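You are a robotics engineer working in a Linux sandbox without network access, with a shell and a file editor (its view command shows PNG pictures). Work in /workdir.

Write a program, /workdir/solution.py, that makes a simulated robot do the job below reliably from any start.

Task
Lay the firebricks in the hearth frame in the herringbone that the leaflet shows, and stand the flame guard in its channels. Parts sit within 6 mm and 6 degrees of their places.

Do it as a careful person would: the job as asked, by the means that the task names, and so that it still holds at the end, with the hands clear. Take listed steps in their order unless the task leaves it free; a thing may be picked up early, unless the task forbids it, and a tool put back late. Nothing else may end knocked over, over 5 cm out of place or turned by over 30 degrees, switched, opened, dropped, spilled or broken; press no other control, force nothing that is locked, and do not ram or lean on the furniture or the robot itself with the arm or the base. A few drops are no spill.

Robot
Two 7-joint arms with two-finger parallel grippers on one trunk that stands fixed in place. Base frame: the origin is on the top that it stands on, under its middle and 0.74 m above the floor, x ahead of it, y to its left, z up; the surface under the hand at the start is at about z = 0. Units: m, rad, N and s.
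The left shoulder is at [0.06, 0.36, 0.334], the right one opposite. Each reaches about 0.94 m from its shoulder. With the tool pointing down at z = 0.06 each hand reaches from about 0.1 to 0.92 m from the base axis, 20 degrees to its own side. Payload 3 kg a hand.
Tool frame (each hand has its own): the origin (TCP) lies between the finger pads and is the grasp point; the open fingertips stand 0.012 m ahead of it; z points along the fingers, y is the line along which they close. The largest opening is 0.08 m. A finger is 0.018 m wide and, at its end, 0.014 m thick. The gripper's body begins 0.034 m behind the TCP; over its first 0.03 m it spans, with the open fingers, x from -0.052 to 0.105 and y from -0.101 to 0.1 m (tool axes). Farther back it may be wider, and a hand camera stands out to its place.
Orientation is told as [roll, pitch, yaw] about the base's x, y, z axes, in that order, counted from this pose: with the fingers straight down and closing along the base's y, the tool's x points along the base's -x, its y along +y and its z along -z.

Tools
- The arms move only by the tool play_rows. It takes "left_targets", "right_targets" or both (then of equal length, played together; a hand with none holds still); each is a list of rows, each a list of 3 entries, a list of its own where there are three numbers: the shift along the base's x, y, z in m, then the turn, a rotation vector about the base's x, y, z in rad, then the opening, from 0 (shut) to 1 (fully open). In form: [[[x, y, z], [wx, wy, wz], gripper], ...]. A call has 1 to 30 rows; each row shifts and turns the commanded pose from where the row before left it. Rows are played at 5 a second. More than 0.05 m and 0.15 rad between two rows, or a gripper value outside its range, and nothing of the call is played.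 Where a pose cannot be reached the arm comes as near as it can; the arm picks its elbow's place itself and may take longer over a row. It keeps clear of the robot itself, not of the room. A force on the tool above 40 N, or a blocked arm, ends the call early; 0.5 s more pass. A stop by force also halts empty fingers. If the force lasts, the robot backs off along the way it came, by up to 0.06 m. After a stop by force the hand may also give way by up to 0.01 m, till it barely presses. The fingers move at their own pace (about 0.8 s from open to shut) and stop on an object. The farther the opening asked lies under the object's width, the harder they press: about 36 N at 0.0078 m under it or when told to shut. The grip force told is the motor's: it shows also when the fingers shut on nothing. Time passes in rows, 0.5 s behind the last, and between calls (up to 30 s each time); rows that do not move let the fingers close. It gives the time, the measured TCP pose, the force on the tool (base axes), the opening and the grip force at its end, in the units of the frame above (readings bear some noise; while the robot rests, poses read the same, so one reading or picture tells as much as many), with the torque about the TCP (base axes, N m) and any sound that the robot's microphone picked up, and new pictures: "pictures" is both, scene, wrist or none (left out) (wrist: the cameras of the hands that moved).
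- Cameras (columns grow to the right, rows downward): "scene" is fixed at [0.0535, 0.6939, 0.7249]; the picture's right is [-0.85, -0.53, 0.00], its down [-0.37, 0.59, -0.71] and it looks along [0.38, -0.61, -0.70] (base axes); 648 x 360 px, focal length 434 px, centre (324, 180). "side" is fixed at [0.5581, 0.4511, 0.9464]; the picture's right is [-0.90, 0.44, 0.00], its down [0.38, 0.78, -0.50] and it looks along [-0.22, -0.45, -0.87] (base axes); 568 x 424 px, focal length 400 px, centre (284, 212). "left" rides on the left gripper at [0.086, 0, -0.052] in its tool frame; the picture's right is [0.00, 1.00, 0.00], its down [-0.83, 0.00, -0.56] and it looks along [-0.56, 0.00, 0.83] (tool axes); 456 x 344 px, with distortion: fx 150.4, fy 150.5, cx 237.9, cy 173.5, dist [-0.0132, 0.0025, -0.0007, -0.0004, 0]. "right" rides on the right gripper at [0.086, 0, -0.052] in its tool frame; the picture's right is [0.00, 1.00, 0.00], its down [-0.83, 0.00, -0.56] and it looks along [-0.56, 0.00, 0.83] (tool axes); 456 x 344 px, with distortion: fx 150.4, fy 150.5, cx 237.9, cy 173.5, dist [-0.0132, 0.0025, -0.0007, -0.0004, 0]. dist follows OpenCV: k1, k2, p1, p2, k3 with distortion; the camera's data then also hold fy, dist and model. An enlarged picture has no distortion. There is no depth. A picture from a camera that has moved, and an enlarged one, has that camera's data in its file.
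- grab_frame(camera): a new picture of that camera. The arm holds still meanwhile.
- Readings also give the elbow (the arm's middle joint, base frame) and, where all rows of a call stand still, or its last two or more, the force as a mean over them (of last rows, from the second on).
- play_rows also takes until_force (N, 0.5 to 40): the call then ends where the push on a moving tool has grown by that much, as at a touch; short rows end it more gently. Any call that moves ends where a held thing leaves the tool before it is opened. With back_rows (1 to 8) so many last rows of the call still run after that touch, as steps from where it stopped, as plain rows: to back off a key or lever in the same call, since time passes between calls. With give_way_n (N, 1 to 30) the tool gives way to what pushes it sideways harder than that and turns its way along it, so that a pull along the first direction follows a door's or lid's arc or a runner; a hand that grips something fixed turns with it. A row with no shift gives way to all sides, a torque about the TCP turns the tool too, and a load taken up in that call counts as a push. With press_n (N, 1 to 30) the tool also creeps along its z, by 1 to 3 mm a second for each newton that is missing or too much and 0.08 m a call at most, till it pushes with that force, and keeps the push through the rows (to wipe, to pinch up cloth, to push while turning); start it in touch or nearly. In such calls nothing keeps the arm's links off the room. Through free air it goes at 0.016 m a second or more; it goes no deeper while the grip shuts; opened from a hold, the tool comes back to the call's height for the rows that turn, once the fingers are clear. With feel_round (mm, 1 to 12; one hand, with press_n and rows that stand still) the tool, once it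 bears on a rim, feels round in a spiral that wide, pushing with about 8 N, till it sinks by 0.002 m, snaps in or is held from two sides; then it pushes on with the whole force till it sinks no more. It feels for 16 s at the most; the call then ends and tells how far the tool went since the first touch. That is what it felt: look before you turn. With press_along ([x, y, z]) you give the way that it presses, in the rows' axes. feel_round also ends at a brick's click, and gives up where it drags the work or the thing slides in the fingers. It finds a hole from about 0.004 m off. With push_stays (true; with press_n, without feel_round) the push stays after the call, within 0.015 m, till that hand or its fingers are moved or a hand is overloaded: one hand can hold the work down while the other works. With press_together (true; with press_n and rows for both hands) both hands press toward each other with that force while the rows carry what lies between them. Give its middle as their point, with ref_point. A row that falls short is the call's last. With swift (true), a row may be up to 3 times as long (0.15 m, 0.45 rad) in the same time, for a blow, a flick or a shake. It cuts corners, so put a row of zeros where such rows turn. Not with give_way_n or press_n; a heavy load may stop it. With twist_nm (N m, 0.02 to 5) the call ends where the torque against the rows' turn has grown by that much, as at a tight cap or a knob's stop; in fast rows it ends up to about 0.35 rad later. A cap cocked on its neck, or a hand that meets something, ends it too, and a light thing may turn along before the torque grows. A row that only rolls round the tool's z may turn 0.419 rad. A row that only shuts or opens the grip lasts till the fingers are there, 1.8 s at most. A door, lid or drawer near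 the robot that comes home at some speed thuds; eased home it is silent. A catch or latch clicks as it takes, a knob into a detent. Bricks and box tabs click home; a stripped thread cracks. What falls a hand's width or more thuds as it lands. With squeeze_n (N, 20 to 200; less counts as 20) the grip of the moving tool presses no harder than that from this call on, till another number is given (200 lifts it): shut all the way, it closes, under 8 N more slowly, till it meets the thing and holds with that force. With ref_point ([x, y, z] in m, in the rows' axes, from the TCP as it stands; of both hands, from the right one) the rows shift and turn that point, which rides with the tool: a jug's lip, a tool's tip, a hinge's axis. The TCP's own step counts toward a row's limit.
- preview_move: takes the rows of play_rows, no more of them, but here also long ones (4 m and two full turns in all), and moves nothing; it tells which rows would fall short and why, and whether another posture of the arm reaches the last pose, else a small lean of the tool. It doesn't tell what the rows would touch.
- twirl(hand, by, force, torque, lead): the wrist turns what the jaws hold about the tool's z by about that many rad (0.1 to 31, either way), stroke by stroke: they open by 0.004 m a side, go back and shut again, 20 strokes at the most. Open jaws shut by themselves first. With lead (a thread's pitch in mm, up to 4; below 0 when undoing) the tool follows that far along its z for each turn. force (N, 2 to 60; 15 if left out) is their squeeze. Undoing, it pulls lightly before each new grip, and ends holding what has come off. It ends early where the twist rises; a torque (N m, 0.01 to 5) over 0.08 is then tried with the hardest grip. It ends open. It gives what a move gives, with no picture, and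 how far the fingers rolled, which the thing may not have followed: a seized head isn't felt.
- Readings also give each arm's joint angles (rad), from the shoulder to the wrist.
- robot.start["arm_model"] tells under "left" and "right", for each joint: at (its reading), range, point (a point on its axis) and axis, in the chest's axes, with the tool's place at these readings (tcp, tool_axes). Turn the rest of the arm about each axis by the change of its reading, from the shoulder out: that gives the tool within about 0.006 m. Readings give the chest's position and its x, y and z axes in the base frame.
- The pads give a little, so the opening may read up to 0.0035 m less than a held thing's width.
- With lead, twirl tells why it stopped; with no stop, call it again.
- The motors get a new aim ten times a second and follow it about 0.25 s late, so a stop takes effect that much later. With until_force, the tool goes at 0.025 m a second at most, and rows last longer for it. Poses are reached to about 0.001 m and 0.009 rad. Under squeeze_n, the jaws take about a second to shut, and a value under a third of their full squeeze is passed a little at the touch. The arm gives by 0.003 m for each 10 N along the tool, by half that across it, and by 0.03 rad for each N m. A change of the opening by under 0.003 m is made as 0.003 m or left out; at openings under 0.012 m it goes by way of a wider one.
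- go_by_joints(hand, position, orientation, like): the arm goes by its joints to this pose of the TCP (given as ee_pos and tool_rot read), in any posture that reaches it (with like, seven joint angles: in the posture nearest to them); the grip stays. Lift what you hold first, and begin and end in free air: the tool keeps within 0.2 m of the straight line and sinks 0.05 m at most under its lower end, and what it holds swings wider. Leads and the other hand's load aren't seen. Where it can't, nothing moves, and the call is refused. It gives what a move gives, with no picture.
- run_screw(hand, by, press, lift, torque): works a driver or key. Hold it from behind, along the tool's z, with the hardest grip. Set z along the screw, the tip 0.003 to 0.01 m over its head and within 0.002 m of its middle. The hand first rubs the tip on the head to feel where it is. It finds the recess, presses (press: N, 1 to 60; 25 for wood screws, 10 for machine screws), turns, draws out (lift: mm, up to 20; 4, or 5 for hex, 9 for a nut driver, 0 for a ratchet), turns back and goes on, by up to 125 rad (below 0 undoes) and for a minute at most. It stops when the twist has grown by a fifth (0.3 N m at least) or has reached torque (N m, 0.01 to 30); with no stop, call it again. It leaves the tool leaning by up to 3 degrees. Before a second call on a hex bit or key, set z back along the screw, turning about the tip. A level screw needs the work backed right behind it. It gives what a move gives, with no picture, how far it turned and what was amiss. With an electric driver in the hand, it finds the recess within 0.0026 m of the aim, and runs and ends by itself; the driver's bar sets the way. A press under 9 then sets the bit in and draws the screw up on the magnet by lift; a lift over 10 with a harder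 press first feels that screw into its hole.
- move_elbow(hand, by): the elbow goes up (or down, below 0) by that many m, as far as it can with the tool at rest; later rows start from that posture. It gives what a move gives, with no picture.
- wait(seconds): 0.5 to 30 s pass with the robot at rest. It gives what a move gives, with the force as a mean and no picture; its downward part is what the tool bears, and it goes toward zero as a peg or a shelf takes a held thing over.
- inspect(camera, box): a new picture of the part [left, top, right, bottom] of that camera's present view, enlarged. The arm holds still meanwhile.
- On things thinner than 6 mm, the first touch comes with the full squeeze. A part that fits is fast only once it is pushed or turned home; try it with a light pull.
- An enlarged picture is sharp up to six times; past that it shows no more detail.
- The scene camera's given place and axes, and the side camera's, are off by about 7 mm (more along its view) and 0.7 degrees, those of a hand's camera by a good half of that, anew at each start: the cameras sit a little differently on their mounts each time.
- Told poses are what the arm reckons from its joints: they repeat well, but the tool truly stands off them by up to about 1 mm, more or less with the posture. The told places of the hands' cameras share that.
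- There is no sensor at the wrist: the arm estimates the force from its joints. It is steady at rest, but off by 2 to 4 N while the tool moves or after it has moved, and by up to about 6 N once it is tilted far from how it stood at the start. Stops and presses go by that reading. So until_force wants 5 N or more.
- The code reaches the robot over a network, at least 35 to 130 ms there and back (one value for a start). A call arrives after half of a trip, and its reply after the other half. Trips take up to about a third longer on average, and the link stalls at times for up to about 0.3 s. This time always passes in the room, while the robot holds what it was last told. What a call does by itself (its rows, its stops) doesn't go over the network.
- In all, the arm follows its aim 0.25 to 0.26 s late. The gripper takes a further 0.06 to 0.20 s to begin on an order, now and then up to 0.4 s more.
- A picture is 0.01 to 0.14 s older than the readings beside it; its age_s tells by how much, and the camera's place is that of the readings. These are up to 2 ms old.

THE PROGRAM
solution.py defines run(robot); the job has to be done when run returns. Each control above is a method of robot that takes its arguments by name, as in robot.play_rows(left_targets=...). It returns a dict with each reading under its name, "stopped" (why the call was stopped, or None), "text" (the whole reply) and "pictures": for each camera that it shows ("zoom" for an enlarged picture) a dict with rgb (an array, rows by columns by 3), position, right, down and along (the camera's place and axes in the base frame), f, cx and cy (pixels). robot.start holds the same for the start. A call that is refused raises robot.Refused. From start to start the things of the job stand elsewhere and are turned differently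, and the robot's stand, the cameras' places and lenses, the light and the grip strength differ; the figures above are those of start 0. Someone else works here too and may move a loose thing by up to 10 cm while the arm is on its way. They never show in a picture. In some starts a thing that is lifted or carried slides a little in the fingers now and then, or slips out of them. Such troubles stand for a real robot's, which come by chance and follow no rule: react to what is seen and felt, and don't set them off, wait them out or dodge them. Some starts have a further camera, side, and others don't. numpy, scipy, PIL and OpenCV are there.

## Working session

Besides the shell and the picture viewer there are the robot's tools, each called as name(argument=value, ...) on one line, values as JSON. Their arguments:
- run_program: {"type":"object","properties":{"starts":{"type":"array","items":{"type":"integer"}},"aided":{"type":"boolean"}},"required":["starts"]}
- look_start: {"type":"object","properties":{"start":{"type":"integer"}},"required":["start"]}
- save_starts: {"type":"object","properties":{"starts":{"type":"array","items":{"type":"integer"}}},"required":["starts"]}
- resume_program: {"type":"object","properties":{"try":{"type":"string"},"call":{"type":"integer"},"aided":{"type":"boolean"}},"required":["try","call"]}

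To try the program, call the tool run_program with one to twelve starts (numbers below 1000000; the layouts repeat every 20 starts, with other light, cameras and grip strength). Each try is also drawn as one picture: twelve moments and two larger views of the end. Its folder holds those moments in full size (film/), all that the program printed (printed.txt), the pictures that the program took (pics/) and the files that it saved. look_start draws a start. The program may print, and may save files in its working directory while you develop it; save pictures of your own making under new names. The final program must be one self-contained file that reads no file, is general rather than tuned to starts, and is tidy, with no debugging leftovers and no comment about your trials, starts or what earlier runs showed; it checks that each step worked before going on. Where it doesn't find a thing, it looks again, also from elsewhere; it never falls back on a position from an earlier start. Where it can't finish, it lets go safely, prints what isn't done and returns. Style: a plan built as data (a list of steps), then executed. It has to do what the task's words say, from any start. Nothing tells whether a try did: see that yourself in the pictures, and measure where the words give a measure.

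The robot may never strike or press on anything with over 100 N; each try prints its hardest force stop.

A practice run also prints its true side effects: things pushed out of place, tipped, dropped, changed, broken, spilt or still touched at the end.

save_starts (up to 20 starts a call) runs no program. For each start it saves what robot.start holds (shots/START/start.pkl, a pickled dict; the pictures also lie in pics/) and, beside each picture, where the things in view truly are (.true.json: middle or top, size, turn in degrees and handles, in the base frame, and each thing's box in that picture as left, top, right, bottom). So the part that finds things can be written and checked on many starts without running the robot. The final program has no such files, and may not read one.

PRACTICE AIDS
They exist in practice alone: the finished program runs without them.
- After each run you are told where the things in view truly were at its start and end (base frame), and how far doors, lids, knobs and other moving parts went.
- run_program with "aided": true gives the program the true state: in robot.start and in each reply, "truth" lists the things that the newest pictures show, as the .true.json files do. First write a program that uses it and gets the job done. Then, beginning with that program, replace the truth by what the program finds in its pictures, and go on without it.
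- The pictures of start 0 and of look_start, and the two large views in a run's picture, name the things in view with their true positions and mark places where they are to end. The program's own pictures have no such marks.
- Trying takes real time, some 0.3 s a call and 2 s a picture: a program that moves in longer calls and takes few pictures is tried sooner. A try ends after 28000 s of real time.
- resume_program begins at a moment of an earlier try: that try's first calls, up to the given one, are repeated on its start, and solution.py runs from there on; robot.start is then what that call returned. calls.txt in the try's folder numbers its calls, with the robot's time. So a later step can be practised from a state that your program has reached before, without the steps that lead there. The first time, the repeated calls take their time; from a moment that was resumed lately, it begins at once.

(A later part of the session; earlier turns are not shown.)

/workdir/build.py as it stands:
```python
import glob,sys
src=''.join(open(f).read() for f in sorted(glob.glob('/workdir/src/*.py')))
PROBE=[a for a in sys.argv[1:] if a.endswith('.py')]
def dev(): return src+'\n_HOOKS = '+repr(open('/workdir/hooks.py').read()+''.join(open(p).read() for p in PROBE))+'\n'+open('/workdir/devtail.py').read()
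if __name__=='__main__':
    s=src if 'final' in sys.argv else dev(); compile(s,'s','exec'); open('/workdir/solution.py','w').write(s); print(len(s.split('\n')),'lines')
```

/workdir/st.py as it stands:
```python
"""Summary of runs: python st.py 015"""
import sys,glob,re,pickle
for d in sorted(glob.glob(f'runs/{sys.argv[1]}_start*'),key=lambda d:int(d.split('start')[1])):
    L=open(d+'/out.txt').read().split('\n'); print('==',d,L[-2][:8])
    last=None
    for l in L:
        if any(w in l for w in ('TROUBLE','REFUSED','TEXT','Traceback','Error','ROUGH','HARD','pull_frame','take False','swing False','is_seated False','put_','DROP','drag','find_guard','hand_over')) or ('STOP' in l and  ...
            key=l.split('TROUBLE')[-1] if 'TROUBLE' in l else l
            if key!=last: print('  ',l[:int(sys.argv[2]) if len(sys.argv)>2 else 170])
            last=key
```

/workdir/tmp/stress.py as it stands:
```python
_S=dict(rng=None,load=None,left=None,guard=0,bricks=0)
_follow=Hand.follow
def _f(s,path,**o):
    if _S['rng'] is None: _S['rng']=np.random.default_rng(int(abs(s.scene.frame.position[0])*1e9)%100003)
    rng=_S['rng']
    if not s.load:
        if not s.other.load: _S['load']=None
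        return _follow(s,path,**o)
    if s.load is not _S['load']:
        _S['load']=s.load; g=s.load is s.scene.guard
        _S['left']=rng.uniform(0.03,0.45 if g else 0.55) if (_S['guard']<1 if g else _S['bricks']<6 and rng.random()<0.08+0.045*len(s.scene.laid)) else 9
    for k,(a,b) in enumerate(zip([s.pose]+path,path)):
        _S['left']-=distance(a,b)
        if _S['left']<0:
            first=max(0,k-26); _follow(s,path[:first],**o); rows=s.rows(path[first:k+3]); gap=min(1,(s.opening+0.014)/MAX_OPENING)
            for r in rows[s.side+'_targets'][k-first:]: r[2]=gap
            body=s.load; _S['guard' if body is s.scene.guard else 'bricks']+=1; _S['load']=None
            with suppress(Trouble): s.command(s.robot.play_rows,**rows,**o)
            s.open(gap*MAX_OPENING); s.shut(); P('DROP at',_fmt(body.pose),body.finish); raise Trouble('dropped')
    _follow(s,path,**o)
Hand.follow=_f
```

run_program(starts=[62,63,64,65,66,67], aided=true)

```text
start 62: the program ran to its end; ended at 0 s after 0 calls; force stops 0; side effects: none; picture: runs/039_start62/film.png
truly, at the start (base frame, m): hearth frame middle [0.34, -0.092, 0.015], turned 6.0 degrees; long firebrick middle [0.328, -0.476, 0.019], turned -83.0 degrees; square firebrick middle [0.441, -0.468, 0.019], turned 164.0 degrees; long firebrick middle [0.313, -0.345, 0.019], turned -83.0 degrees; square firebrick middle [0.385, -0.343, 0.019], turned -24.0 degrees; long firebrick middle [0.22, -0.418, 0.019], turned 170.0 degrees; long firebrick middle [0.224, -0.294, 0.019], turned 171.0 degrees; long firebrick middle [0.27, 0.128, 0.019], turned -129.0 degrees; long firebrick middle [0.345, 0.281, 0.019], turned -90.0 degrees; long firebrick middle [0.441, 0.24, 0.019],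 turned 10.0 degrees; square firebrick middle [0.49, 0.123, 0.019], turned 166.0 degrees; square firebrick middle [0.276, 0.314, 0.019], turned -16.0 degrees; long firebrick middle [0.246, 0.236, 0.019], turned 0.0 degrees; flame guard middle [0.484, -0.391, 0.038], turned -83.0 degrees; firebrick hearth leaflet middle [0.652, -0.097, 0.133], turned -90.0 degrees; parts board middle [0.35, -0.407, 0.017], turned -83.0 degrees
truly, at the end (base frame, m): hearth frame middle [0.34, -0.092, 0.015], turned 6.0 degrees; long firebrick middle [0.328, -0.476, 0.019], turned -83.0 degrees; square firebrick middle [0.441, -0.468, 0.019], turned 164.0 degrees; long firebrick middle [0.313, -0.345, 0.019], turned -83.0 degrees; square firebrick middle [0.385, -0.343, 0.019], turned -24.0 degrees; long firebrick middle [0.22, -0.418, 0.019], turned 170.0 degrees; long firebrick middle [0.224, -0.294, 0.019], turned 171.0 degrees; long firebrick middle [0.27, 0.128, 0.019], turned -129.0 degrees; long firebrick middle [0.345, 0.281, 0.019], turned -90.0 degrees; long firebrick middle [0.441, 0.24, 0.019], turned 10.0 degrees; square firebrick middle [0.49, 0.123, 0.019], turned 166.0 degrees; square firebrick middle [0.276, 0.314, 0.019], turned -16.0 degrees; long firebrick middle [0.246, 0.236, 0.019], turned 0.0 degrees; flame guard middle [0.484, -0.391, 0.038], turned -83.0 degrees; firebrick hearth leaflet middle [0.652, -0.097, 0.133], turned -90.0 degrees; parts board middle [0.35, -0.407, 0.017], turned -83.0 degrees
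CRASH      ~~~~~~~~~~^^^^^^^^^^^^^^
  File "solution.py", line 2152, in g
    try: r = f(*a, **k)
             ~^^^^^^^^^
  File "solution.py", line 1187, in swing
    self.follow(climb)
    ~~~~~~~~~~~^^^^^^^
  File "<string>", line 32, in _f
AttributeError: 'NoneType' object has no attribute 'position'

start 63: the program ran to its end; ended at 0 s after 0 calls; force stops 0; side effects: none; picture: runs/039_start63/film.png
truly, at the start (base frame, m): hearth frame middle [0.355, -0.08, 0.015], turned 176.0 degrees; long firebrick middle [0.36, -0.503, 0.017], turned -5.0 degrees; square firebrick middle [0.43, -0.415, 0.019], turned -90.0 degrees; long firebrick middle [0.345, -0.299, 0.019], turned -90.0 degrees; square firebrick middle [0.427, -0.293, 0.019], turned -168.0 degrees; long firebrick middle [0.249, -0.411, 0.019], turned 160.0 degrees; long firebrick middle [0.216, -0.273, 0.019], turned 154.0 degrees; long firebrick middle [0.502, 0.354, 0.019], turned -121.0 degrees; long firebrick middle [0.365, 0.324, 0.019], turned -47.0 degrees; long firebrick middle [0.209, 0.212, 0.019], turned -146.0 degrees; square firebrick middle [0.42, 0.205, 0.019], turned 168.0 degrees; square firebrick middle [0.502, 0.241, 0.019], turned 27.0 degrees; long firebrick middle [0.248, 0.335, 0.019], turned -71.0 degrees; flame guard middle [0.51, -0.365, 0.038], turned -90.0 degrees; firebrick hearth leaflet middle [0.646, -0.041, 0.133], turned -91.0 degrees; parts board middle [0.375, -0.365, 0.017], turned -90.0 degrees
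truly, at the end (base frame, m): hearth frame middle [0.355, -0.08, 0.015], turned 176.0 degrees; long firebrick middle [0.36, -0.503, 0.017], turned -5.0 degrees; square firebrick middle [0.43, -0.415, 0.019], turned -90.0 degrees; long firebrick middle [0.345, -0.299, 0.019], turned -90.0 degrees; square firebrick middle [0.427, -0.293, 0.019], turned -168.0 degrees; long firebrick middle [0.249, -0.411, 0.019], turned 160.0 degrees; long firebrick middle [0.216, -0.273, 0.019], turned 154.0 degrees; long firebrick middle [0.502, 0.354, 0.019], turned -121.0 degrees; long firebrick middle [0.365, 0.324, 0.019], turned -47.0 degrees; long firebrick middle [0.209, 0.212, 0.019], turned -146.0 degrees; square firebrick middle [0.42, 0.205, 0.019], turned 168.0 degrees; square firebrick middle [0.502, 0.241, 0.019], turned 27.0 degrees; long firebrick middle [0.248, 0.335, 0.019], turned -71.0 degrees; flame guard middle [0.51, -0.365, 0.038], turned -90.0 degrees; firebrick hearth leaflet middle [0.646, -0.041, 0.133], turned -91.0 degrees; parts board middle [0.375, -0.365, 0.017], turned -90.0 degrees
CRASH      ~~~~~~~~~~^^^^^^^^^^^^^^
  File "solution.py", line 2152, in g
    try: r = f(*a, **k)
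             ~^^^^^^^^^
  File "solution.py", line 1187, in swing
    self.follow(climb)
    ~~~~~~~~~~~^^^^^^^
  File "<string>", line 32, in _f
AttributeError: 'NoneType' object has no attribute 'position'

start 64: the program ran to its end; ended at 0 s after 0 calls; force stops 0; side effects: none; picture: runs/039_start64/film.png
truly, at the start (base frame, m): hearth frame middle [0.378, -0.042, 0.015], turned -87.0 degrees; long firebrick middle [0.35, -0.502, 0.019], turned -79.0 degrees; square firebrick middle [0.439, -0.46, 0.019], turned -22.0 degrees; long firebrick middle [0.332, -0.309, 0.019], turned -93.0 degrees; square firebrick middle [0.406, -0.313, 0.019], turned 39.0 degrees; long firebrick middle [0.219, -0.474, 0.019], turned 152.0 degrees; long firebrick middle [0.208, -0.284, 0.019], turned -94.0 degrees; long firebrick middle [0.528, 0.232, 0.019], turned -76.0 degrees; long firebrick middle [0.35, 0.348, 0.019], turned 7.0 degrees; long firebrick middle [0.24, 0.161, 0.019], turned -156.0 degrees; square firebrick middle [0.44, 0.202, 0.019], turned -31.0 degrees; square firebrick middle [0.474, 0.336, 0.019], turned -150.0 degrees; long firebrick middle [0.208, 0.286, 0.018], turned 92.0 degrees; flame guard middle [0.493, -0.384, 0.038], turned -93.0 degrees; firebrick hearth leaflet middle [0.645, -0.066, 0.133], turned -91.0 degrees; parts board middle [0.359, -0.376, 0.017], turned -93.0 degrees
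truly, at the end (base frame, m): hearth frame middle [0.378, -0.042, 0.015], turned -87.0 degrees; long firebrick middle [0.35, -0.502, 0.019], turned -79.0 degrees; square firebrick middle [0.439, -0.46, 0.019], turned -22.0 degrees; long firebrick middle [0.332, -0.309, 0.019], turned -93.0 degrees; square firebrick middle [0.406, -0.313, 0.019], turned 39.0 degrees; long firebrick middle [0.219, -0.474, 0.019], turned 152.0 degrees; long firebrick middle [0.208, -0.284, 0.019], turned -94.0 degrees; long firebrick middle [0.528, 0.232, 0.019], turned -76.0 degrees; long firebrick middle [0.35, 0.348, 0.019], turned 7.0 degrees; long firebrick middle [0.24, 0.161, 0.019], turned -156.0 degrees; square firebrick middle [0.44, 0.202, 0.019], turned -31.0 degrees; square firebrick middle [0.474, 0.336, 0.019], turned -150.0 degrees; long firebrick middle [0.208, 0.286, 0.018], turned 92.0 degrees; flame guard middle [0.493, -0.384, 0.038], turned -93.0 degrees; firebrick hearth leaflet middle [0.645, -0.066, 0.133], turned -91.0 degrees; parts board middle [0.359, -0.376, 0.017], turned -93.0 degrees
CRASH      ~~~~~~~~~~^^^^^^^^^^^^^^
  File "solution.py", line 2152, in g
    try: r = f(*a, **k)
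             ~^^^^^^^^^
  File "solution.py", line 1187, in swing
    self.follow(climb)
    ~~~~~~~~~~~^^^^^^^
  File "<string>", line 32, in _f
AttributeError: 'NoneType' object has no attribute 'position'

start 65: the program ran to its end; ended at 0 s after 0 calls; force stops 0; side effects: none; picture: runs/039_start65/film.png
truly, at the start (base frame, m): hearth frame middle [0.339, -0.052, 0.015], turned 7.0 degrees; long firebrick middle [0.345, -0.431, 0.019], turned -90.0 degrees; square firebrick middle [0.43, -0.415, 0.019], turned -90.0 degrees; long firebrick middle [0.348, -0.317, 0.019], turned 96.0 degrees; square firebrick middle [0.43, -0.315, 0.019], turned -90.0 degrees; long firebrick middle [0.207, -0.448, 0.018], turned 129.0 degrees; long firebrick middle [0.26, -0.299, 0.019], turned -90.0 degrees; long firebrick middle [0.524, 0.301, 0.019], turned -178.0 degrees; long firebrick middle [0.426, 0.224, 0.019], turned 101.0 degrees; long firebrick middle [0.222, 0.192, 0.019], turned 169.0 degrees; square firebrick middle [0.54, 0.225, 0.018], turned 19.0 degrees; square firebrick middle [0.502, 0.385, 0.019], turned -152.0 degrees; long firebrick middle [0.336, 0.339, 0.019], turned -66.0 degrees; flame guard middle [0.51, -0.365, 0.038], turned -90.0 degrees; parts board middle [0.375, -0.365, 0.017], turned -90.0 degrees; firebrick hearth leaflet middle [0.641, -0.05, 0.133], turned -90.0 degrees
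truly, at the end (base frame, m): hearth frame middle [0.339, -0.052, 0.015], turned 7.0 degrees; long firebrick middle [0.345, -0.431, 0.019], turned -90.0 degrees; square firebrick middle [0.43, -0.415, 0.019], turned -90.0 degrees; long firebrick middle [0.348, -0.317, 0.019], turned 96.0 degrees; square firebrick middle [0.43, -0.315, 0.019], turned -90.0 degrees; long firebrick middle [0.207, -0.448, 0.018], turned 129.0 degrees; long firebrick middle [0.26, -0.299, 0.019], turned -90.0 degrees; long firebrick middle [0.524, 0.301, 0.019], turned -178.0 degrees; long firebrick middle [0.426, 0.224, 0.019], turned 101.0 degrees; long firebrick middle [0.222, 0.192, 0.019], turned 169.0 degrees; square firebrick middle [0.54, 0.225, 0.018], turned 19.0 degrees; square firebrick middle [0.502, 0.385, 0.019], turned -152.0 degrees; long firebrick middle [0.336, 0.339, 0.019], turned -66.0 degrees; flame guard middle [0.51, -0.365, 0.038], turned -90.0 degrees; parts board middle [0.375, -0.365, 0.017], turned -90.0 degrees; firebrick hearth leaflet middle [0.641, -0.05, 0.133], turned -90.0 degrees
CRASH      ~~~~~~~~~~^^^^^^^^^^^^^^
  File "solution.py", line 2152, in g
    try: r = f(*a, **k)
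             ~^^^^^^^^^
  File "solution.py", line 1187, in swing
    self.follow(climb)
    ~~~~~~~~~~~^^^^^^^
  File "<string>", line 32, in _f
AttributeError: 'NoneType' object has no attribute 'position'

start 66: the program ran to its end; ended at 0 s after 0 calls; force stops 0; side effects: none; picture: runs/039_start66/film.png
truly, at the start (base frame, m): hearth frame middle [0.338, -0.093, 0.015], turned 170.0 degrees; long firebrick middle [0.325, -0.493, 0.019], turned 49.0 degrees; square firebrick middle [0.418, -0.526, 0.019], turned -71.0 degrees; long firebrick middle [0.337, -0.375, 0.019], turned -96.0 degrees; square firebrick middle [0.445, -0.4, 0.019], turned -171.0 degrees; long firebrick middle [0.239, -0.498, 0.019], turned -96.0 degrees; long firebrick middle [0.237, -0.328, 0.019], turned -71.0 degrees; long firebrick middle [0.334, 0.184, 0.019], turned -92.0 degrees; long firebrick middle [0.423, 0.326, 0.019], turned 154.0 degrees; long firebrick middle [0.214, 0.218, 0.019], turned 174.0 degrees; square firebrick middle [0.427, 0.23, 0.019], turned 96.0 degrees; square firebrick middle [0.515, 0.209, 0.019], turned 46.0 degrees; long firebrick middle [0.272, 0.325, 0.019], turned -92.0 degrees; flame guard middle [0.494, -0.458, 0.038], turned -96.0 degrees; firebrick hearth leaflet middle [0.641, -0.1, 0.133], turned -90.0 degrees; parts board middle [0.367, 0.249, 0.004], turned -92.0 degrees
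truly, at the end (base frame, m): hearth frame middle [0.338, -0.093, 0.015], turned 170.0 degrees; long firebrick middle [0.325, -0.493, 0.019], turned 49.0 degrees; square firebrick middle [0.418, -0.526, 0.019], turned -71.0 degrees; long firebrick middle [0.337, -0.375, 0.019], turned -96.0 degrees; square firebrick middle [0.445, -0.4, 0.019], turned -171.0 degrees; long firebrick middle [0.239, -0.498, 0.019], turned -96.0 degrees; long firebrick middle [0.237, -0.328, 0.019], turned -71.0 degrees; long firebrick middle [0.334, 0.184, 0.019], turned -92.0 degrees; long firebrick middle [0.423, 0.326, 0.019], turned 154.0 degrees; long firebrick middle [0.214, 0.218, 0.019], turned 174.0 degrees; square firebrick middle [0.427, 0.23, 0.019], turned 96.0 degrees; square firebrick middle [0.515, 0.209, 0.019], turned 46.0 degrees; long firebrick middle [0.272, 0.325, 0.019], turned -92.0 degrees; flame guard middle [0.494, -0.458, 0.038], turned -96.0 degrees; firebrick hearth leaflet middle [0.641, -0.1, 0.133], turned -90.0 degrees; parts board middle [0.367, 0.249, 0.004], turned -92.0 degrees
CRASH      ~~~~~~~~~~^^^^^^^^^^^^^^
  File "solution.py", line 2152, in g
    try: r = f(*a, **k)
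             ~^^^^^^^^^
  File "solution.py", line 1187, in swing
    self.follow(climb)
    ~~~~~~~~~~~^^^^^^^
  File "<string>", line 32, in _f
AttributeError: 'NoneType' object has no attribute 'position'

start 67: the program ran to its end; ended at 0 s after 0 calls; force stops 0; side effects: none; picture: runs/039_start67/film.png
truly, at the start (base frame, m): hearth frame middle [0.342, -0.041, 0.015], turned 8.0 degrees; long firebrick middle [0.343, -0.442, 0.019], turned -89.0 degrees; square firebrick middle [0.432, -0.472, 0.019], turned 90.0 degrees; long firebrick middle [0.342, -0.31, 0.019], turned -89.0 degrees; square firebrick middle [0.427, -0.325, 0.019], turned -89.0 degrees; long firebrick middle [0.216, -0.471, 0.019], turned -163.0 degrees; long firebrick middle [0.237, -0.277, 0.019], turned -129.0 degrees; long firebrick middle [0.345, 0.199, 0.019], turned -90.0 degrees; long firebrick middle [0.492, 0.391, 0.019], turned -139.0 degrees; long firebrick middle [0.217, 0.217, 0.019], turned -154.0 degrees; square firebrick middle [0.523, 0.209, 0.019], turned 91.0 degrees; square firebrick middle [0.546, 0.29, 0.017], turned 79.0 degrees; long firebrick middle [0.249, 0.325, 0.019], turned -86.0 degrees; flame guard middle [0.507, -0.374, 0.038], turned -89.0 degrees; firebrick hearth leaflet middle [0.641, -0.05, 0.133], turned -90.0 degrees; parts board middle [0.372, -0.376, 0.017], turned -89.0 degrees
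truly, at the end (base frame, m): hearth frame middle [0.342, -0.041, 0.015], turned 8.0 degrees; long firebrick middle [0.343, -0.442, 0.019], turned -89.0 degrees; square firebrick middle [0.432, -0.472, 0.019], turned 90.0 degrees; long firebrick middle [0.342, -0.31, 0.019], turned -89.0 degrees; square firebrick middle [0.427, -0.325, 0.019], turned -89.0 degrees; long firebrick middle [0.216, -0.471, 0.019], turned -163.0 degrees; long firebrick middle [0.237, -0.277, 0.019], turned -129.0 degrees; long firebrick middle [0.345, 0.199, 0.019], turned -90.0 degrees; long firebrick middle [0.492, 0.391, 0.019], turned -139.0 degrees; long firebrick middle [0.217, 0.217, 0.019], turned -154.0 degrees; square firebrick middle [0.523, 0.209, 0.019], turned 91.0 degrees; square firebrick middle [0.546, 0.29, 0.017], turned 79.0 degrees; long firebrick middle [0.249, 0.325, 0.019], turned -86.0 degrees; flame guard middle [0.507, -0.374, 0.038], turned -89.0 degrees; firebrick hearth leaflet middle [0.641, -0.05, 0.133], turned -90.0 degrees; parts board middle [0.372, -0.376, 0.017], turned -89.0 degrees
CRASH      ~~~~~~~~~~^^^^^^^^^^^^^^
  File "solution.py", line 2152, in g
    try: r = f(*a, **k)
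             ~^^^^^^^^^
  File "solution.py", line 1187, in swing
    self.follow(climb)
    ~~~~~~~~~~~^^^^^^^
  File "<string>", line 32, in _f
AttributeError: 'NoneType' object has no attribute 'position'
```

```bash
cd /workdir && sed -i "s/int(abs(s.scene.frame.position\[0\])\*1e9)%100003/int(s.lens['rgb'].astype(np.int64).sum())%100003/" tmp/stress.py && grep -n default_rng tmp/stress.py && python build.py tmp/stress.py
```

```text
4:    if _S['rng'] is None: _S['rng']=np.random.default_rng(int(s.lens['rgb'].astype(np.int64).sum())%100003)
2168 lines
```

run_program(starts=[62,63,64,65,66,67], aided=true)

```text
start 62: the program ran to its end; ended at 2375 s after 1512 calls; force stops 3, the hardest at 40 N; side effects: none; picture: runs/040_start62/film.png
truly, at the start (base frame, m): hearth frame middle [0.34, -0.092, 0.015], turned 6.0 degrees; long firebrick middle [0.328, -0.476, 0.019], turned -83.0 degrees; square firebrick middle [0.441, -0.468, 0.019], turned 164.0 degrees; long firebrick middle [0.313, -0.345, 0.019], turned -83.0 degrees; square firebrick middle [0.385, -0.343, 0.019], turned -24.0 degrees; long firebrick middle [0.22, -0.418, 0.019], turned 170.0 degrees; long firebrick middle [0.224, -0.294, 0.019], turned 171.0 degrees; long firebrick middle [0.27, 0.128, 0.019], turned -129.0 degrees; long firebrick middle [0.345, 0.281, 0.019], turned -90.0 degrees; long firebrick middle [0.441, 0.24, 0.019], turned 10.0 degrees; square firebrick middle [0.49, 0.123, 0.019], turned 166.0 degrees; square firebrick middle [0.276, 0.314, 0.019], turned -16.0 degrees; long firebrick middle [0.246, 0.236, 0.019], turned 0.0 degrees; flame guard middle [0.484, -0.391, 0.038], turned -83.0 degrees; firebrick hearth leaflet middle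 [0.652, -0.097, 0.133], turned -90.0 degrees; parts board middle [0.35, -0.407, 0.017], turned -83.0 degrees
truly, at the end (base frame, m): hearth frame middle [0.34, -0.091, 0.015], turned 6.0 degrees; long firebrick middle [0.364, -0.073, 0.015], turned 6.0 degrees; square firebrick middle [0.233, -0.038, 0.015], turned -174.0 degrees; long firebrick middle [0.441, -0.088, 0.015], turned 96.0 degrees; square firebrick middle [0.449, -0.166, 0.015], turned 6.0 degrees; long firebrick middle [0.409, -0.017, 0.015], turned 6.0 degrees; long firebrick middle [0.32, -0.129, 0.015], turned -174.0 degrees; long firebrick middle [0.397, -0.144, 0.015], turned -84.0 degrees; long firebrick middle [0.242, -0.111, 0.015], turned -84.0 degrees; long firebrick middle [0.274, -0.184, 0.015], turned 6.0 degrees; square firebrick middle [0.349, -0.176, 0.015], turned -174.0 degrees; square firebrick middle [0.334, -0.026, 0.015], turned -84.0 degrees; long firebrick middle [0.286, -0.054, 0.015], turned 96.0 degrees; flame guard middle [0.329, 0.014, 0.034], turned 6.0 degrees
lay brick 3: dropped
lay brick 11: dropped
lay brick 11: dropped
lay brick 11: dropped
lay brick 12: dropped
stand the guard: dropped
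lay brick 8: the left hand was stopped in row 14 (left hand): the force on the tool passed its limit at 40 N (the readings are from after the stop); the commanded pose is now the measured one
lay brick 11: the left hand was stopped in row 8 (left hand): the force on the tool passed its limit at 40 N (the readings are from after the stop); the commanded pose is now the measured one
lay brick 10: the brick is not where it was
lay brick 11: it is not where it was
lay brick 11: the left hand was stopped in row 8 (left hand): the force on the tool passed its limit at 40 N (the readings are from after the stop); the commanded pose is now the measured one
The hearth is finished.

start 63: the program ran to its end; ended at 842 s after 634 calls; force stops 0; side effects: none; picture: runs/040_start63/film.png
truly, at the start (base frame, m): hearth frame middle [0.355, -0.08, 0.015], turned 176.0 degrees; long firebrick middle [0.36, -0.503, 0.017], turned -5.0 degrees; square firebrick middle [0.43, -0.415, 0.019], turned -90.0 degrees; long firebrick middle [0.345, -0.299, 0.019], turned -90.0 degrees; square firebrick middle [0.427, -0.293, 0.019], turned -168.0 degrees; long firebrick middle [0.249, -0.411, 0.019], turned 160.0 degrees; long firebrick middle [0.216, -0.273, 0.019], turned 154.0 degrees; long firebrick middle [0.502, 0.354, 0.019], turned -121.0 degrees; long firebrick middle [0.365, 0.324, 0.019], turned -47.0 degrees; long firebrick middle [0.209, 0.212, 0.019], turned -146.0 degrees; square firebrick middle [0.42, 0.205, 0.019], turned 168.0 degrees; square firebrick middle [0.502, 0.241, 0.019], turned 27.0 degrees; long firebrick middle [0.248, 0.335, 0.019], turned -71.0 degrees; flame guard middle [0.51, -0.365, 0.038], turned -90.0 degrees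; firebrick hearth leaflet middle [0.646, -0.041, 0.133], turned -91.0 degrees; parts board middle [0.375, -0.365, 0.017], turned -90.0 degrees
truly, at the end (base frame, m): hearth frame middle [0.355, -0.08, 0.015], turned 176.0 degrees; long firebrick middle [0.329, -0.093, 0.015], turned 176.0 degrees; square firebrick middle [0.451, -0.152, 0.015], turned -4.0 degrees; long firebrick middle [0.31, -0.017, 0.015], turned -94.0 degrees; square firebrick middle [0.363, 0.005, 0.015], turned 176.0 degrees; long firebrick middle [0.276, -0.14, 0.015], turned 176.0 degrees; long firebrick middle [0.403, -0.124, 0.015], turned -94.0 degrees; long firebrick middle [0.437, -0.001, 0.015], turned 176.0 degrees; long firebrick middle [0.256, -0.063, 0.015], turned -94.0 degrees; long firebrick middle [0.455, -0.078, 0.015], turned 86.0 degrees; square firebrick middle [0.351, -0.146, 0.015], turned 176.0 degrees; square firebrick middle [0.261, 0.012, 0.015], turned -5.0 degrees; long firebrick middle [0.382, -0.047, 0.015], turned 176.0 degrees; flame guard middle [0.347, -0.185, 0.034], turned -4.0 degrees; parts board middle [0.375, -0.364, 0.017], turned -90.0 degrees
lay brick 7: dropped
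lay brick 12: dropped
stand the guard: dropped
The hearth is finished.

start 64: the program ran to its end; ended at 1132 s after 845 calls; force stops 0; side effects: none; picture: runs/040_start64/film.png
truly, at the start (base frame, m): hearth frame middle [0.378, -0.042, 0.015], turned -87.0 degrees; long firebrick middle [0.35, -0.502, 0.019], turned -79.0 degrees; square firebrick middle [0.439, -0.46, 0.019], turned -22.0 degrees; long firebrick middle [0.332, -0.309, 0.019], turned -93.0 degrees; square firebrick middle [0.406, -0.313, 0.019], turned 39.0 degrees; long firebrick middle [0.219, -0.474, 0.019], turned 152.0 degrees; long firebrick middle [0.208, -0.284, 0.019], turned -94.0 degrees; long firebrick middle [0.528, 0.232, 0.019], turned -76.0 degrees; long firebrick middle [0.35, 0.348, 0.019], turned 7.0 degrees; long firebrick middle [0.24, 0.161, 0.019], turned -156.0 degrees; square firebrick middle [0.44, 0.202, 0.019], turned -31.0 degrees; square firebrick middle [0.474, 0.336, 0.019], turned -150.0 degrees; long firebrick middle [0.208, 0.286, 0.018], turned 92.0 degrees; flame guard middle [0.493, -0.384, 0.038], turned -93.0 degrees; firebrick hearth leaflet middle [0.645, -0.066, 0.133], turned -91.0 degrees; parts board middle [0.359, -0.376, 0.017], turned -93.0 degrees
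truly, at the end (base frame, m): hearth frame middle [0.378, -0.042, 0.015], turned -87.0 degrees; long firebrick middle [0.361, 0.057, 0.015], turned 3.0 degrees; square firebrick middle [0.438, 0.061, 0.015], turned 3.0 degrees; long firebrick middle [0.374, -0.142, 0.015], turned 3.0 degrees; square firebrick middle [0.299, -0.147, 0.015], turned 94.0 degrees; long firebrick middle [0.395, -0.066, 0.015], turned -87.0 degrees; long firebrick middle [0.415, 0.01, 0.015], turned -177.0 degrees; long firebrick middle [0.288, 0.027, 0.015], turned -87.0 degrees; long firebrick middle [0.341, -0.02, 0.015], turned 93.0 degrees; long firebrick middle [0.322, -0.096, 0.015], turned -177.0 degrees; square firebrick middle [0.443, -0.037, 0.015], turned 93.0 degrees; square firebrick middle [0.293, -0.047, 0.015], turned -177.0 degrees; long firebrick middle [0.447, -0.111, 0.015], turned 93.0 degrees; flame guard middle [0.484, -0.036, 0.034], turned -87.0 degrees; parts board middle [0.359, -0.377, 0.017], turned -93.0 degrees
lay brick 2: dropped
lay brick 5: dropped
lay brick 6: dropped
lay brick 12: dropped
stand the guard: dropped
The hearth is finished.

start 65: the program ran to its end; ended at 1286 s after 963 calls; force stops 0; side effects: none; picture: runs/040_start65/film.png
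truly, at the start (base frame, m): hearth frame middle [0.339, -0.052, 0.015], turned 7.0 degrees; long firebrick middle [0.345, -0.431, 0.019], turned -90.0 degrees; square firebrick middle [0.43, -0.415, 0.019], turned -90.0 degrees; long firebrick middle [0.348, -0.317, 0.019], turned 96.0 degrees; square firebrick middle [0.43, -0.315, 0.019], turned -90.0 degrees; long firebrick middle [0.207, -0.448, 0.018], turned 129.0 degrees; long firebrick middle [0.26, -0.299, 0.019], turned -90.0 degrees; long firebrick middle [0.524, 0.301, 0.019], turned -178.0 degrees; long firebrick middle [0.426, 0.224, 0.019], turned 101.0 degrees; long firebrick middle [0.222, 0.192, 0.019], turned 169.0 degrees; square firebrick middle [0.54, 0.225, 0.018], turned 19.0 degrees; square firebrick middle [0.502, 0.385, 0.019], turned -152.0 degrees; long firebrick middle [0.336, 0.339, 0.019], turned -66.0 degrees; flame guard middle [0.51, -0.365, 0.038], turned -90.0 degrees; parts board middle [0.375, -0.365, 0.017], turned -90.0 degrees; firebrick hearth leaflet middle [0.641, -0.05, 0.133], turned -90.0 degrees
truly, at the end (base frame, m): hearth frame middle [0.339, -0.052, 0.015], turned 7.0 degrees; long firebrick middle [0.361, -0.033, 0.015], turned 7.0 degrees; square firebrick middle [0.33, 0.014, 0.015], turned 7.0 degrees; long firebrick middle [0.44, -0.05, 0.015], turned 97.0 degrees; square firebrick middle [0.449, -0.124, 0.015], turned -83.0 degrees; long firebrick middle [0.405, 0.022, 0.015], turned -173.0 degrees; long firebrick middle [0.24, -0.074, 0.015], turned -83.0 degrees; long firebrick middle [0.275, -0.145, 0.015], turned -173.0 degrees; long firebrick middle [0.396, -0.105, 0.015], turned 98.0 degrees; long firebrick middle [0.318, -0.089, 0.015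], turned -173.0 degrees; square firebrick middle [0.231, 0.001, 0.015], turned 7.0 degrees; square firebrick middle [0.351, -0.136, 0.015], turned -173.0 degrees; long firebrick middle [0.284, -0.018, 0.015], turned -83.0 degrees; flame guard middle [0.327, 0.053, 0.034], turned -173.0 degrees; parts board middle [0.374, -0.365, 0.017], turned -90.0 degrees
lay brick 6: the right hand has lost what it held
lay brick 8: dropped
lay brick 9: the right hand has lost what it held
lay brick 12: the brick does not go into its place
lay brick 12: there is no room to take it, nor to draw it clear
lay brick 12: there is no room to take it, nor to draw it clear
lay brick 12: there is no room to take it, nor to draw it clear
lay brick 12: there is no room to take it, nor to draw it clear
lay brick 12: there is no room to take it, nor to draw it clear
stand the guard: dropped
Not done: lay brick 12, check the hearth

start 66: the program ran to its end; ended at 1118 s after 854 calls; force stops 0; side effects: none; picture: runs/040_start66/film.png
truly, at the start (base frame, m): hearth frame middle [0.338, -0.093, 0.015], turned 170.0 degrees; long firebrick middle [0.325, -0.493, 0.019], turned 49.0 degrees; square firebrick middle [0.418, -0.526, 0.019], turned -71.0 degrees; long firebrick middle [0.337, -0.375, 0.019], turned -96.0 degrees; square firebrick middle [0.445, -0.4, 0.019], turned -171.0 degrees; long firebrick middle [0.239, -0.498, 0.019], turned -96.0 degrees; long firebrick middle [0.237, -0.328, 0.019], turned -71.0 degrees; long firebrick middle [0.334, 0.184, 0.019], turned -92.0 degrees; long firebrick middle [0.423, 0.326, 0.019], turned 154.0 degrees; long firebrick middle [0.214, 0.218, 0.019], turned 174.0 degrees; square firebrick middle [0.427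, 0.23, 0.019], turned 96.0 degrees; square firebrick middle [0.515, 0.209, 0.019], turned 46.0 degrees; long firebrick middle [0.272, 0.325, 0.019], turned -92.0 degrees; flame guard middle [0.494, -0.458, 0.038], turned -96.0 degrees; firebrick hearth leaflet middle [0.641, -0.1, 0.133], turned -90.0 degrees; parts board middle [0.367, 0.249, 0.004], turned -92.0 degrees
truly, at the end (base frame, m): hearth frame middle [0.338, -0.093, 0.015], turned 170.0 degrees; long firebrick middle [0.38, -0.143, 0.015], turned 78.0 degrees; square firebrick middle [0.425, -0.176, 0.015], turned -11.0 degrees; long firebrick middle [0.24, -0.064, 0.015], turned -100.0 degrees; square firebrick middle [0.326, -0.159, 0.015], turned -101.0 degrees; long firebrick middle [0.312, -0.106, 0.015], turned -11.0 degrees; long firebrick middle [0.253, -0.146, 0.015], turned 170.0 degrees; long firebrick middle [0.301, -0.026, 0.015], turned -100.0 degrees; long firebrick middle [0.427, -0.024, 0.015], turned 170.0 degrees; long firebrick middle [0.37, -0.065, 0.015], turned 170.0 degrees; square firebrick middle [0.353, -0.01, 0.015], turned 80.0 degrees; square firebrick middle [0.255, 0.008, 0.015], turned 80.0 degrees; long firebrick middle [0.439, -0.102, 0.015], turned -100.0 degrees; flame guard middle [0.319, -0.197, 0.034], turned -10.0 degrees
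lay brick 6: dropped
lay brick 9: dropped
lay brick 11: dropped
lay brick 11: dropped
lay brick 12: dropped
stand the guard: dropped
The hearth is finished.

start 67: the program ran to its end; ended at 1184 s after 882 calls; force stops 0; side effects: none; picture: runs/040_start67/film.png
truly, at the start (base frame, m): hearth frame middle [0.342, -0.041, 0.015], turned 8.0 degrees; long firebrick middle [0.343, -0.442, 0.019], turned -89.0 degrees; square firebrick middle [0.432, -0.472, 0.019], turned 90.0 degrees; long firebrick middle [0.342, -0.31, 0.019], turned -89.0 degrees; square firebrick middle [0.427, -0.325, 0.019], turned -89.0 degrees; long firebrick middle [0.216, -0.471, 0.019], turned -163.0 degrees; long firebrick middle [0.237, -0.277, 0.019], turned -129.0 degrees; long firebrick middle [0.345, 0.199, 0.019], turned -90.0 degrees; long firebrick middle [0.492, 0.391, 0.019], turned -139.0 degrees; long firebrick middle [0.217, 0.217, 0.019], turned -154.0 degrees; square firebrick middle [0.523, 0.209, 0.019], turned 91.0 degrees; square firebrick middle [0.546, 0.29, 0.017], turned 79.0 degrees; long firebrick middle [0.249, 0.325, 0.019], turned -86.0 degrees; flame guard middle [0.507, -0.374, 0.038], turned -89.0 degrees; firebrick hearth leaflet middle [0.641, -0.05, 0.133], turned -90.0 degrees; parts board middle [0.372, -0.376, 0.017], turned -89.0 degrees
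truly, at the end (base frame, m): hearth frame middle [0.342, -0.041, 0.015], turned 8.0 degrees; long firebrick middle [0.285, -0.009, 0.015], turned -81.0 degrees; square firebrick middle [0.332, 0.023, 0.015], turned -171.0 degrees; long firebrick middle [0.4, -0.094, 0.015], turned -81.0 degrees; square firebrick middle [0.454, -0.111, 0.015], turned -81.0 degrees; long firebrick middle [0.407, 0.035, 0.015], turned -171.0 degrees; long firebrick middle [0.443, -0.037, 0.015], turned -81.0 degrees; long firebrick middle [0.322, -0.079, 0.015], turned 8.0 degrees; long firebrick middle [0.28, -0.136, 0.015], turned -171.0 degrees; long firebrick middle [0.245, -0.067, 0.015], turned -82.0 degrees; square firebrick middle [0.355, -0.124, 0.015], turned 98.0 degrees; square firebrick middle [0.232, 0.008, 0.015], turned 98.0 degrees; long firebrick middle [0.363, -0.023, 0.015], turned -172.0 degrees; flame guard middle [0.326, 0.063, 0.034], turned -172.0 degrees; parts board middle [0.372, -0.376, 0.017], turned -89.0 degrees
lay brick 4: dropped
lay brick 8: the brick is not where it was
lay brick 10: dropped
lay brick 12: dropped
lay brick 12: dropped
lay brick 12: dropped
stand the guard: dropped
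The hearth is finished.
```

```bash
cd /workdir; python sc.py 040; python st.py 040 200 | sed -n '/start62/,/start63/p;/start65/,/start66/p' | grep -v "waits True" | cut -c1-200
```

```text
040_start62 OK  cells 20 max 2.3mm 0deg z0 guard [0.4 0.  0. ] calls 1512 t 2375 The hearth is finished.
040_start63 OK  cells 20 max 2.5mm 1deg z0 guard [1. 0. 0.] calls 634 t 842 The hearth is finished.
040_start64 OK  cells 20 max 2.8mm 1deg z0 guard [0.5 0.  0. ] calls 845 t 1132 The hearth is finished.
040_start65 OK  cells 20 max 1.9mm 1deg z0 guard [  0.9   0.  180. ] calls 963 t 1286 Not done: lay brick 12, check the hearth
040_start66 OK  cells 20 max 3.0mm 2deg z0 guard [0.7 0.  0. ] calls 854 t 1118 The hearth is finished.
040_start67 OK  cells 20 max 3.3mm 1deg z0 guard [1.6 0.  0. ] calls 882 t 1184 The hearth is finished.
== runs/040_start62 [1512] s
   [139] DROP at (317.7,23.9,60.3 y67.7 t0.7) clay
   [139] bring TROUBLE dropped
   [415] choose ROUGH right cost 1.88 room 4.8 brick (218.6,-418.0,19.6 y-10.3 t0.3) tool (32.3,0.0,8.2 y180.0 t31.5) aside 0.0 7s
   [429] put_aside (340.7,-367.3,60.8 y-90.2 t31.9) 13s
   [469] DROP at (358.1,-326.0,59.3 y-67.7 t0.4) clay
   [469] bring TROUBLE dropped
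   [519] DROP at (385.3,-194.0,60.6 y-35.3 t0.5) clay
   [519] bring TROUBLE dropped
   [570] DROP at (376.9,-234.2,60.3 y137.0 t5.9) clay
   [570] bring TROUBLE dropped
   [655] DROP at (351.0,-198.3,59.4 y-126.5 t0.3) clay
   [655] bring TROUBLE dropped
   [739] DROP at (355.7,-54.6,84.6 y-9.0 t0.4) mirror
   [770] find_guard (392.4,-86.3,28.0 y157.1 t86.7) m0.99/588 err[ 0.4 -0.3  0. ] 0.1/-3.3 waits False truth [([0.392, -0.086, 0.028], -23.0, 90, [0.026, 0.029])] 102s
   [775] drag [ 0.4 50.   0. ] 32 choices 35s
   [808] is_seated False off(-0.5,0.5,2.4 y-0.2 t2.3) 2(438.8,-92.4,16.9 y95.1 t2.3) m0.58/156 err[-2.2 -0.4  1.9] -0.9/2.3 1s
   [808] is_seated False off(-1.2,0.4,-1.0 y0.4 t1.8) 2(285.1,-57.1,13.5 y95.6 t1.8) m0.82/189 err[-0.9 -0.1 -1.5] -0.4/1.8 1s
   [808] is_seated False off(1.0,1.1,2.3 y0.9 t8.2) 2(363.2,-72.7,16.8 y6.2 t8.2) m0.66/253 err[0.2 1.3 1.8] 0.2/8.2 1s
   [808] is_seated False off(1.2,0.7,0.8 y89.8 t1.5) 1(333.9,-25.6,15.4 y95.1 t1.6) m0.24/184 err[-0.1  0.4  0.4] -0.9/1.6 1s
   [808] is_seated False off(-0.1,-1.2,1.4 y1.0 t7.2) 2(407.5,-20.6,16.0 y6.3 t7.2) m0.52/126 err[-0.5 -1.6  1. ] -0.7/7.2 1s
   [813] drag [-4.2 49.8  0. ] 13 choices 27s
   [846] find_guard (387.9,-23.4,27.8 y177.2 t89.1) m1.00/616 err[ 0.9 -0.4 -0.2] 0.2/-0.9 waits False truth [([0.387, -0.023, 0.028], -3.0, 90, [0.026, 0.029])] 61s
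   [872] find_guard (387.7,-23.3,27.6 y177.1 t88.0) m0.99/569 err[ 0.7 -0.3 -0.4] 0.1/-2.0 waits False truth [([0.387, -0.023, 0.028], -3.0, 90, [0.026, 0.029])] 63s
   [898] find_guard (387.9,-22.9,27.4 y177.1 t88.4) m1.00/610 err[ 0.9  0.1 -0.6] 0.1/-1.6 waits False truth [([0.387, -0.023, 0.028], -3.0, 90, [0.026, 0.029])] 64s
   [898] is_seated False off(0.2,-1.6,0.0 y0.3 t0.0) 2(272.2,-183.7,14.6 y5.6 t0.0) m0.99/191 err[-1.8  0.3 -0.4] -0.4/0.0 0s
   [902] take False opening 0.061 q[ 0.7  0.4  0.3  2.3  0.3  0.6 -2.3] 20s
   [907] drag [-4.4 49.8  0. ] 11 choices 17s
   [941] find_guard (384.9,-16.2,28.0 y2.9 t89.4) m0.99/606 err[ 0.9 -0.2 -0. ] -0.1/-0.6 waits False truth [([0.384, -0.016, 0.028], 3.0, 90, [0.026, 0.029])] 63s
   [967] find_guard (384.8,-16.2,27.6 y2.9 t88.2) m1.00/564 err[ 0.8 -0.2 -0.4] -0.1/-1.8 waits False truth [([0.384, -0.016, 0.028], 3.0, 90, [0.026, 0.029])] 58s
   [993] find_guard (384.7,-16.3,27.7 y2.8 t88.5) m1.00/620 err[ 0.7 -0.3 -0.3] -0.2/-1.5 waits False truth [([0.384, -0.016, 0.028], 3.0, 90, [0.026, 0.029])] 57s
   [993] is_seated False off(0.3,-1.6,0.0 y0.3 t0.0) 2(272.1,-183.9,14.5 y5.6 t0.0) m1.00/191 err[-1.9  0.1 -0.5] -0.4/0.0 0s
   [993] choose ROUGH right cost 1.28 room 3.2 brick (287.2,-79.3,24.9 y96.3 t18.3) tool (-14.4,0.0,14.8 y180.0 t11.5) aside 0 0s
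   [998] take False opening 0.061 q[ 0.5  0.1  0.3  2.8 -0.2  0.4 -0.6] 18s
   [1006] STOP play_rows stopped in row 14 (left hand): the force on the tool passed its limit at 40 N (the readings are from after the stop); the commanded pose is now the measured one
   [1006] drag TROUBLE the left hand was stopped in row 14 (left hand): the force on the tool passed its limit at 40 N (the readings are from after the stop); the commanded pose is now the measured on
   [1040] find_guard (384.9,-16.0,27.8 y2.8 t89.6) m0.98/605 err[ 0.9  0.  -0.2] -0.2/-0.4 waits False truth [([0.384, -0.016, 0.028], 3.0, 90, [0.026, 0.029])] 55s
   [1066] find_guard (384.9,-16.2,27.6 y2.8 t88.1) m1.00/567 err[ 0.9 -0.2 -0.4] -0.2/-1.9 waits False truth [([0.384, -0.016, 0.028], 3.0, 90, [0.026, 0.029])] 59s
   [1092] is_seated False off(0.2,-1.7,0.0 y0.2 t0.0) 2(272.3,-183.8,14.4 y5.5 t0.0) m1.00/196 err[-1.7  0.2 -0.6] -0.5/0.0 0s
   [1092] choose ROUGH left cost 0.00 room 1.7 brick (287.8,-78.0,29.2 y9.1 t43.8) tool (0.0,0.0,10.0 y180.0 t0.0) aside 0.0 0s
   [1096] take False opening 0.0626 q[ 0.4  0.4  0.6  2.4 -0.5  0.5  1.6] 13s
   [1101] drag [-4.5 49.8  0. ] 3 choices 14s
   [1134] find_guard (387.3,-2.7,27.5 y165.7 t88.3) m0.99/605 err[ 1.3 -0.7 -0.5] -0.3/-1.7 waits False truth [([0.386, -0.002, 0.028], -14.0, 90, [0.026, 0.029])] 53s
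   [1160] find_guard (386.9,-2.6,27.5 y165.7 t87.7) m0.99/547 err[ 0.9 -0.6 -0.5] -0.3/-2.3 waits False truth [([0.386, -0.002, 0.028], -14.0, 90, [0.026, 0.029])] 57s
   [1164] STOP play_rows stopped in row 8 (left hand): the force on the tool passed its limit at 40 N (the readings are from after the stop); the commanded pose is now the measured one
   [1164] drag TROUBLE the left hand was stopped in row 8 (left hand): the force on the tool passed its limit at 40 N (the readings are from after the stop); the commanded pose is now the measured one
   [1198] is_seated False off(0.3,-1.9,0.0 y0.3 t0.0) 2(272.1,-184.0,14.5 y5.6 t0.0) m0.99/190 err[-1.9  0.  -0.5] -0.4/0.0 0s
   [1198] is_seated False off(0.8,-1.9,0.7 y-0.3 t5.2) 1(333.5,-27.7,15.2 y5.0 t5.3) m0.61/138 err[-0.5 -1.7  0.2] -1.0/5.3 1s
   [1198] choose ROUGH left cost 0.00 room 6.6 brick (400.7,-70.1,34.2 y165.5 t4.9) tool (0.0,0.0,10.0 y180.0 t0.0) aside 0.0 0s
   [1202] take TROUBLE the brick is not where it was
   [1237] find_guard (387.2,-2.7,27.5 y165.7 t88.2) m0.99/605 err[ 1.2 -0.7 -0.5] -0.3/-1.8 waits False truth [([0.386, -0.002, 0.028], -14.0, 90, [0.026, 0.029])] 58s
   [1242] take False opening 0.061 q[ 0.1  0.3  0.6  2.5 -0.4  0.5  1.3] 21s
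   [1245] drag TROUBLE it is not where it was
   [1275] find_guard (386.8,-2.7,27.7 y165.7 t87.7) m1.00/537 err[ 0.8 -0.7 -0.3] -0.3/-2.3 waits False truth [([0.386, -0.002, 0.028], -14.0, 90, [0.026, 0.029])] 65s
   [1279] take False opening 0.0606 q[ 0.8  0.8  0.5  1.7 -0.4  1.1 -1.6] 20s
   [1283] STOP play_rows stopped in row 8 (left hand): the force on the tool passed its limit at 40 N (the readings are from after the stop); the commanded pose is now the measured one
   [1283] drag TROUBLE the left hand was stopped in row 8 (left hand): the force on the tool passed its limit at 40 N (the readings are from after the stop); the commanded pose is now the measured one
   [1317] find_guard (387.1,-2.8,27.3 y165.8 t87.9) m1.00/585 err[ 1.1 -0.8 -0.7] -0.2/-2.1 waits False truth [([0.386, -0.002, 0.028], -14.0, 90, [0.026, 0.029])] 64s
   [1317] is_seated False off(0.4,-2.0,-0.0 y0.1 t0.0) 2(272.2,-184.3,14.2 y5.4 t0.0) m0.99/196 err[-1.8 -0.3 -0.8] -0.6/0.0 0s
   [1321] take False opening 0.061 q[ 0.4  0.4  0.5  2.2 -0.4  0.5  0.9] 20s
   [1326] drag [24.2 -6.1  0. ] 4 choices 9s
   [1359] find_guard (410.4,-9.7,27.2 y165.7 t88.5) m0.98/557 err[ 1.4 -0.7 -0.8] -0.3/-1.5 waits False truth [([0.409, -0.009, 0.028], -14.0, 90, [0.026, 0.029])] 67s
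   [1364] drag [-24.7  -3.6   0. ] 6 choices 29s
   [1397] find_guard (390.3,-12.8,27.6 y165.6 t87.8) m0.99/537 err[ 1.3  0.2 -0.4] -0.4/-2.2 waits False truth [([0.389, -0.013, 0.028], -14.0, 90, [0.026, 0.029])] 70s
   [1423] hand_over left (511.2,20.3,275.3 y-17.1 t50.8) (420.4,6.7,262.3 y179.9 t47.3) m1.00/191 err[-0.6 -0.3  1.3] -0.1/0.3 29s
   [1477] is_seated False off(0.5,-2.1,0.0 y0.1 t0.0) 2(272.5,-184.4,14.4 y5.4 t0.0) m0.99/196 err[-1.5 -0.4 -0.6] -0.6/0.0 0s
== runs/040_start63 [634] sw
== runs/040_start65 [963] sw
   [225] STOP play_rows stopped in row 8 (right hand): the held thing left the tool; the commanded pose is now the measured one
   [225] bring TROUBLE the right hand has lost what it held
   [333] DROP at (284.8,-15.6,42.7 y97.4 t0.4) clay
   [333] bring TROUBLE dropped
   [364] is_seated False off(8.5,-3.5,6.0 y0.9 t8.1) 2(286.2,-8.0,20.7 y97.7 t8.2) m1.00/263 err[-0.8  1.  -0.3] -0.3/1.2 0s
   [411] STOP go_by_joints stopped (right hand): the held thing left the tool; the commanded pose is now the measured one
   [411] swing TROUBLE the right hand has lost what it held
   [504] choose ROUGH right cost 1.49 room 4.4 brick (206.3,-447.2,19.1 y-50.9 t8.2) tool (19.3,0.0,8.2 y180.0 t31.5) aside 0.0 4s
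   [518] put_aside (370.2,-408.5,60.2 y90.0 t31.6) 8s
   [605] bring TROUBLE the brick does not go into its place
   [610] DROP at (228.0,3.7,80.8 y-82.4 t0.1) clay
   [610] swing TROUBLE dropped
   [643] is_seated False off(0.6,-0.8,5.8 y0.2 t9.7) 1(231.6,1.4,20.2 y7.1 t9.7) m0.96/141 err[0.6 0.4 1.2] 0.1/0.7 0s
   [643] drag TROUBLE there is no room to take it, nor to draw it clear
   [673] is_seated False off(0.8,-1.1,6.2 y0.3 t9.4) 1(232.0,1.1,21.0 y7.1 t9.4) m0.99/137 err[1.  0.1 2. ] 0.1/0.4 0s
   [673] drag TROUBLE there is no room to take it, nor to draw it clear
   [703] is_seated False off(-0.2,-0.0,3.9 y0.4 t10.8) 1(230.8,2.3,18.6 y7.2 t10.8) m0.98/123 err[-0.2  1.3 -0.4] 0.2/1.8 0s
   [703] drag TROUBLE there is no room to take it, nor to draw it clear
   [733] is_seated False off(-0.2,-0.1,3.8 y0.2 t10.1) 1(230.8,2.3,18.4 y7.1 t10.1) m0.97/136 err[-0.2  1.3 -0.6] 0.1/1.1 0s
   [733] drag TROUBLE there is no room to take it, nor to draw it clear
   [763] is_seated False off(-1.1,-0.6,5.2 y0.4 t11.5) 1(229.8,1.5,19.7 y7.3 t11.5) m0.99/163 err[-1.2  0.5  0.7] 0.3/2.5 0s
   [763] drag TROUBLE there is no room to take it, nor to draw it clear
   [793] is_seated False off(-0.1,-0.2,4.1 y0.3 t10.2) 1(230.9,2.2,18.4 y7.1 t10.2) m0.97/124 err[-0.1  1.2 -0.6] 0.1/1.2 0s
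   [814] DROP at (402.9,-121.5,84.6 y145.7 t0.3) mirror
   [845] find_guard (398.5,-215.2,21.9 y134.6 t87.7) m0.99/605 err[-0.5 -0.2  0.9] -0.4/-6.3 waits False truth [([0.399, -0.215, 0.021], -45.0, 94, [0.008, 0.034])] 61s
   [845] is_seated False off(0.2,-0.6,4.9 y0.4 t10.2) 1(231.2,1.7,19.4 y7.2 t10.2) m0.98/124 err[0.2 0.7 0.4] 0.2/1.2 0s
   [871] hand_over right (508.8,-16.0,277.6 y17.4 t50.8) (419.3,-2.5,265.9 y-179.9 t47.3) m1.00/176 err[-0.7  0.5  1.9] 0.1/-85.7 32s
== runs/040_start66 [854] sw
```

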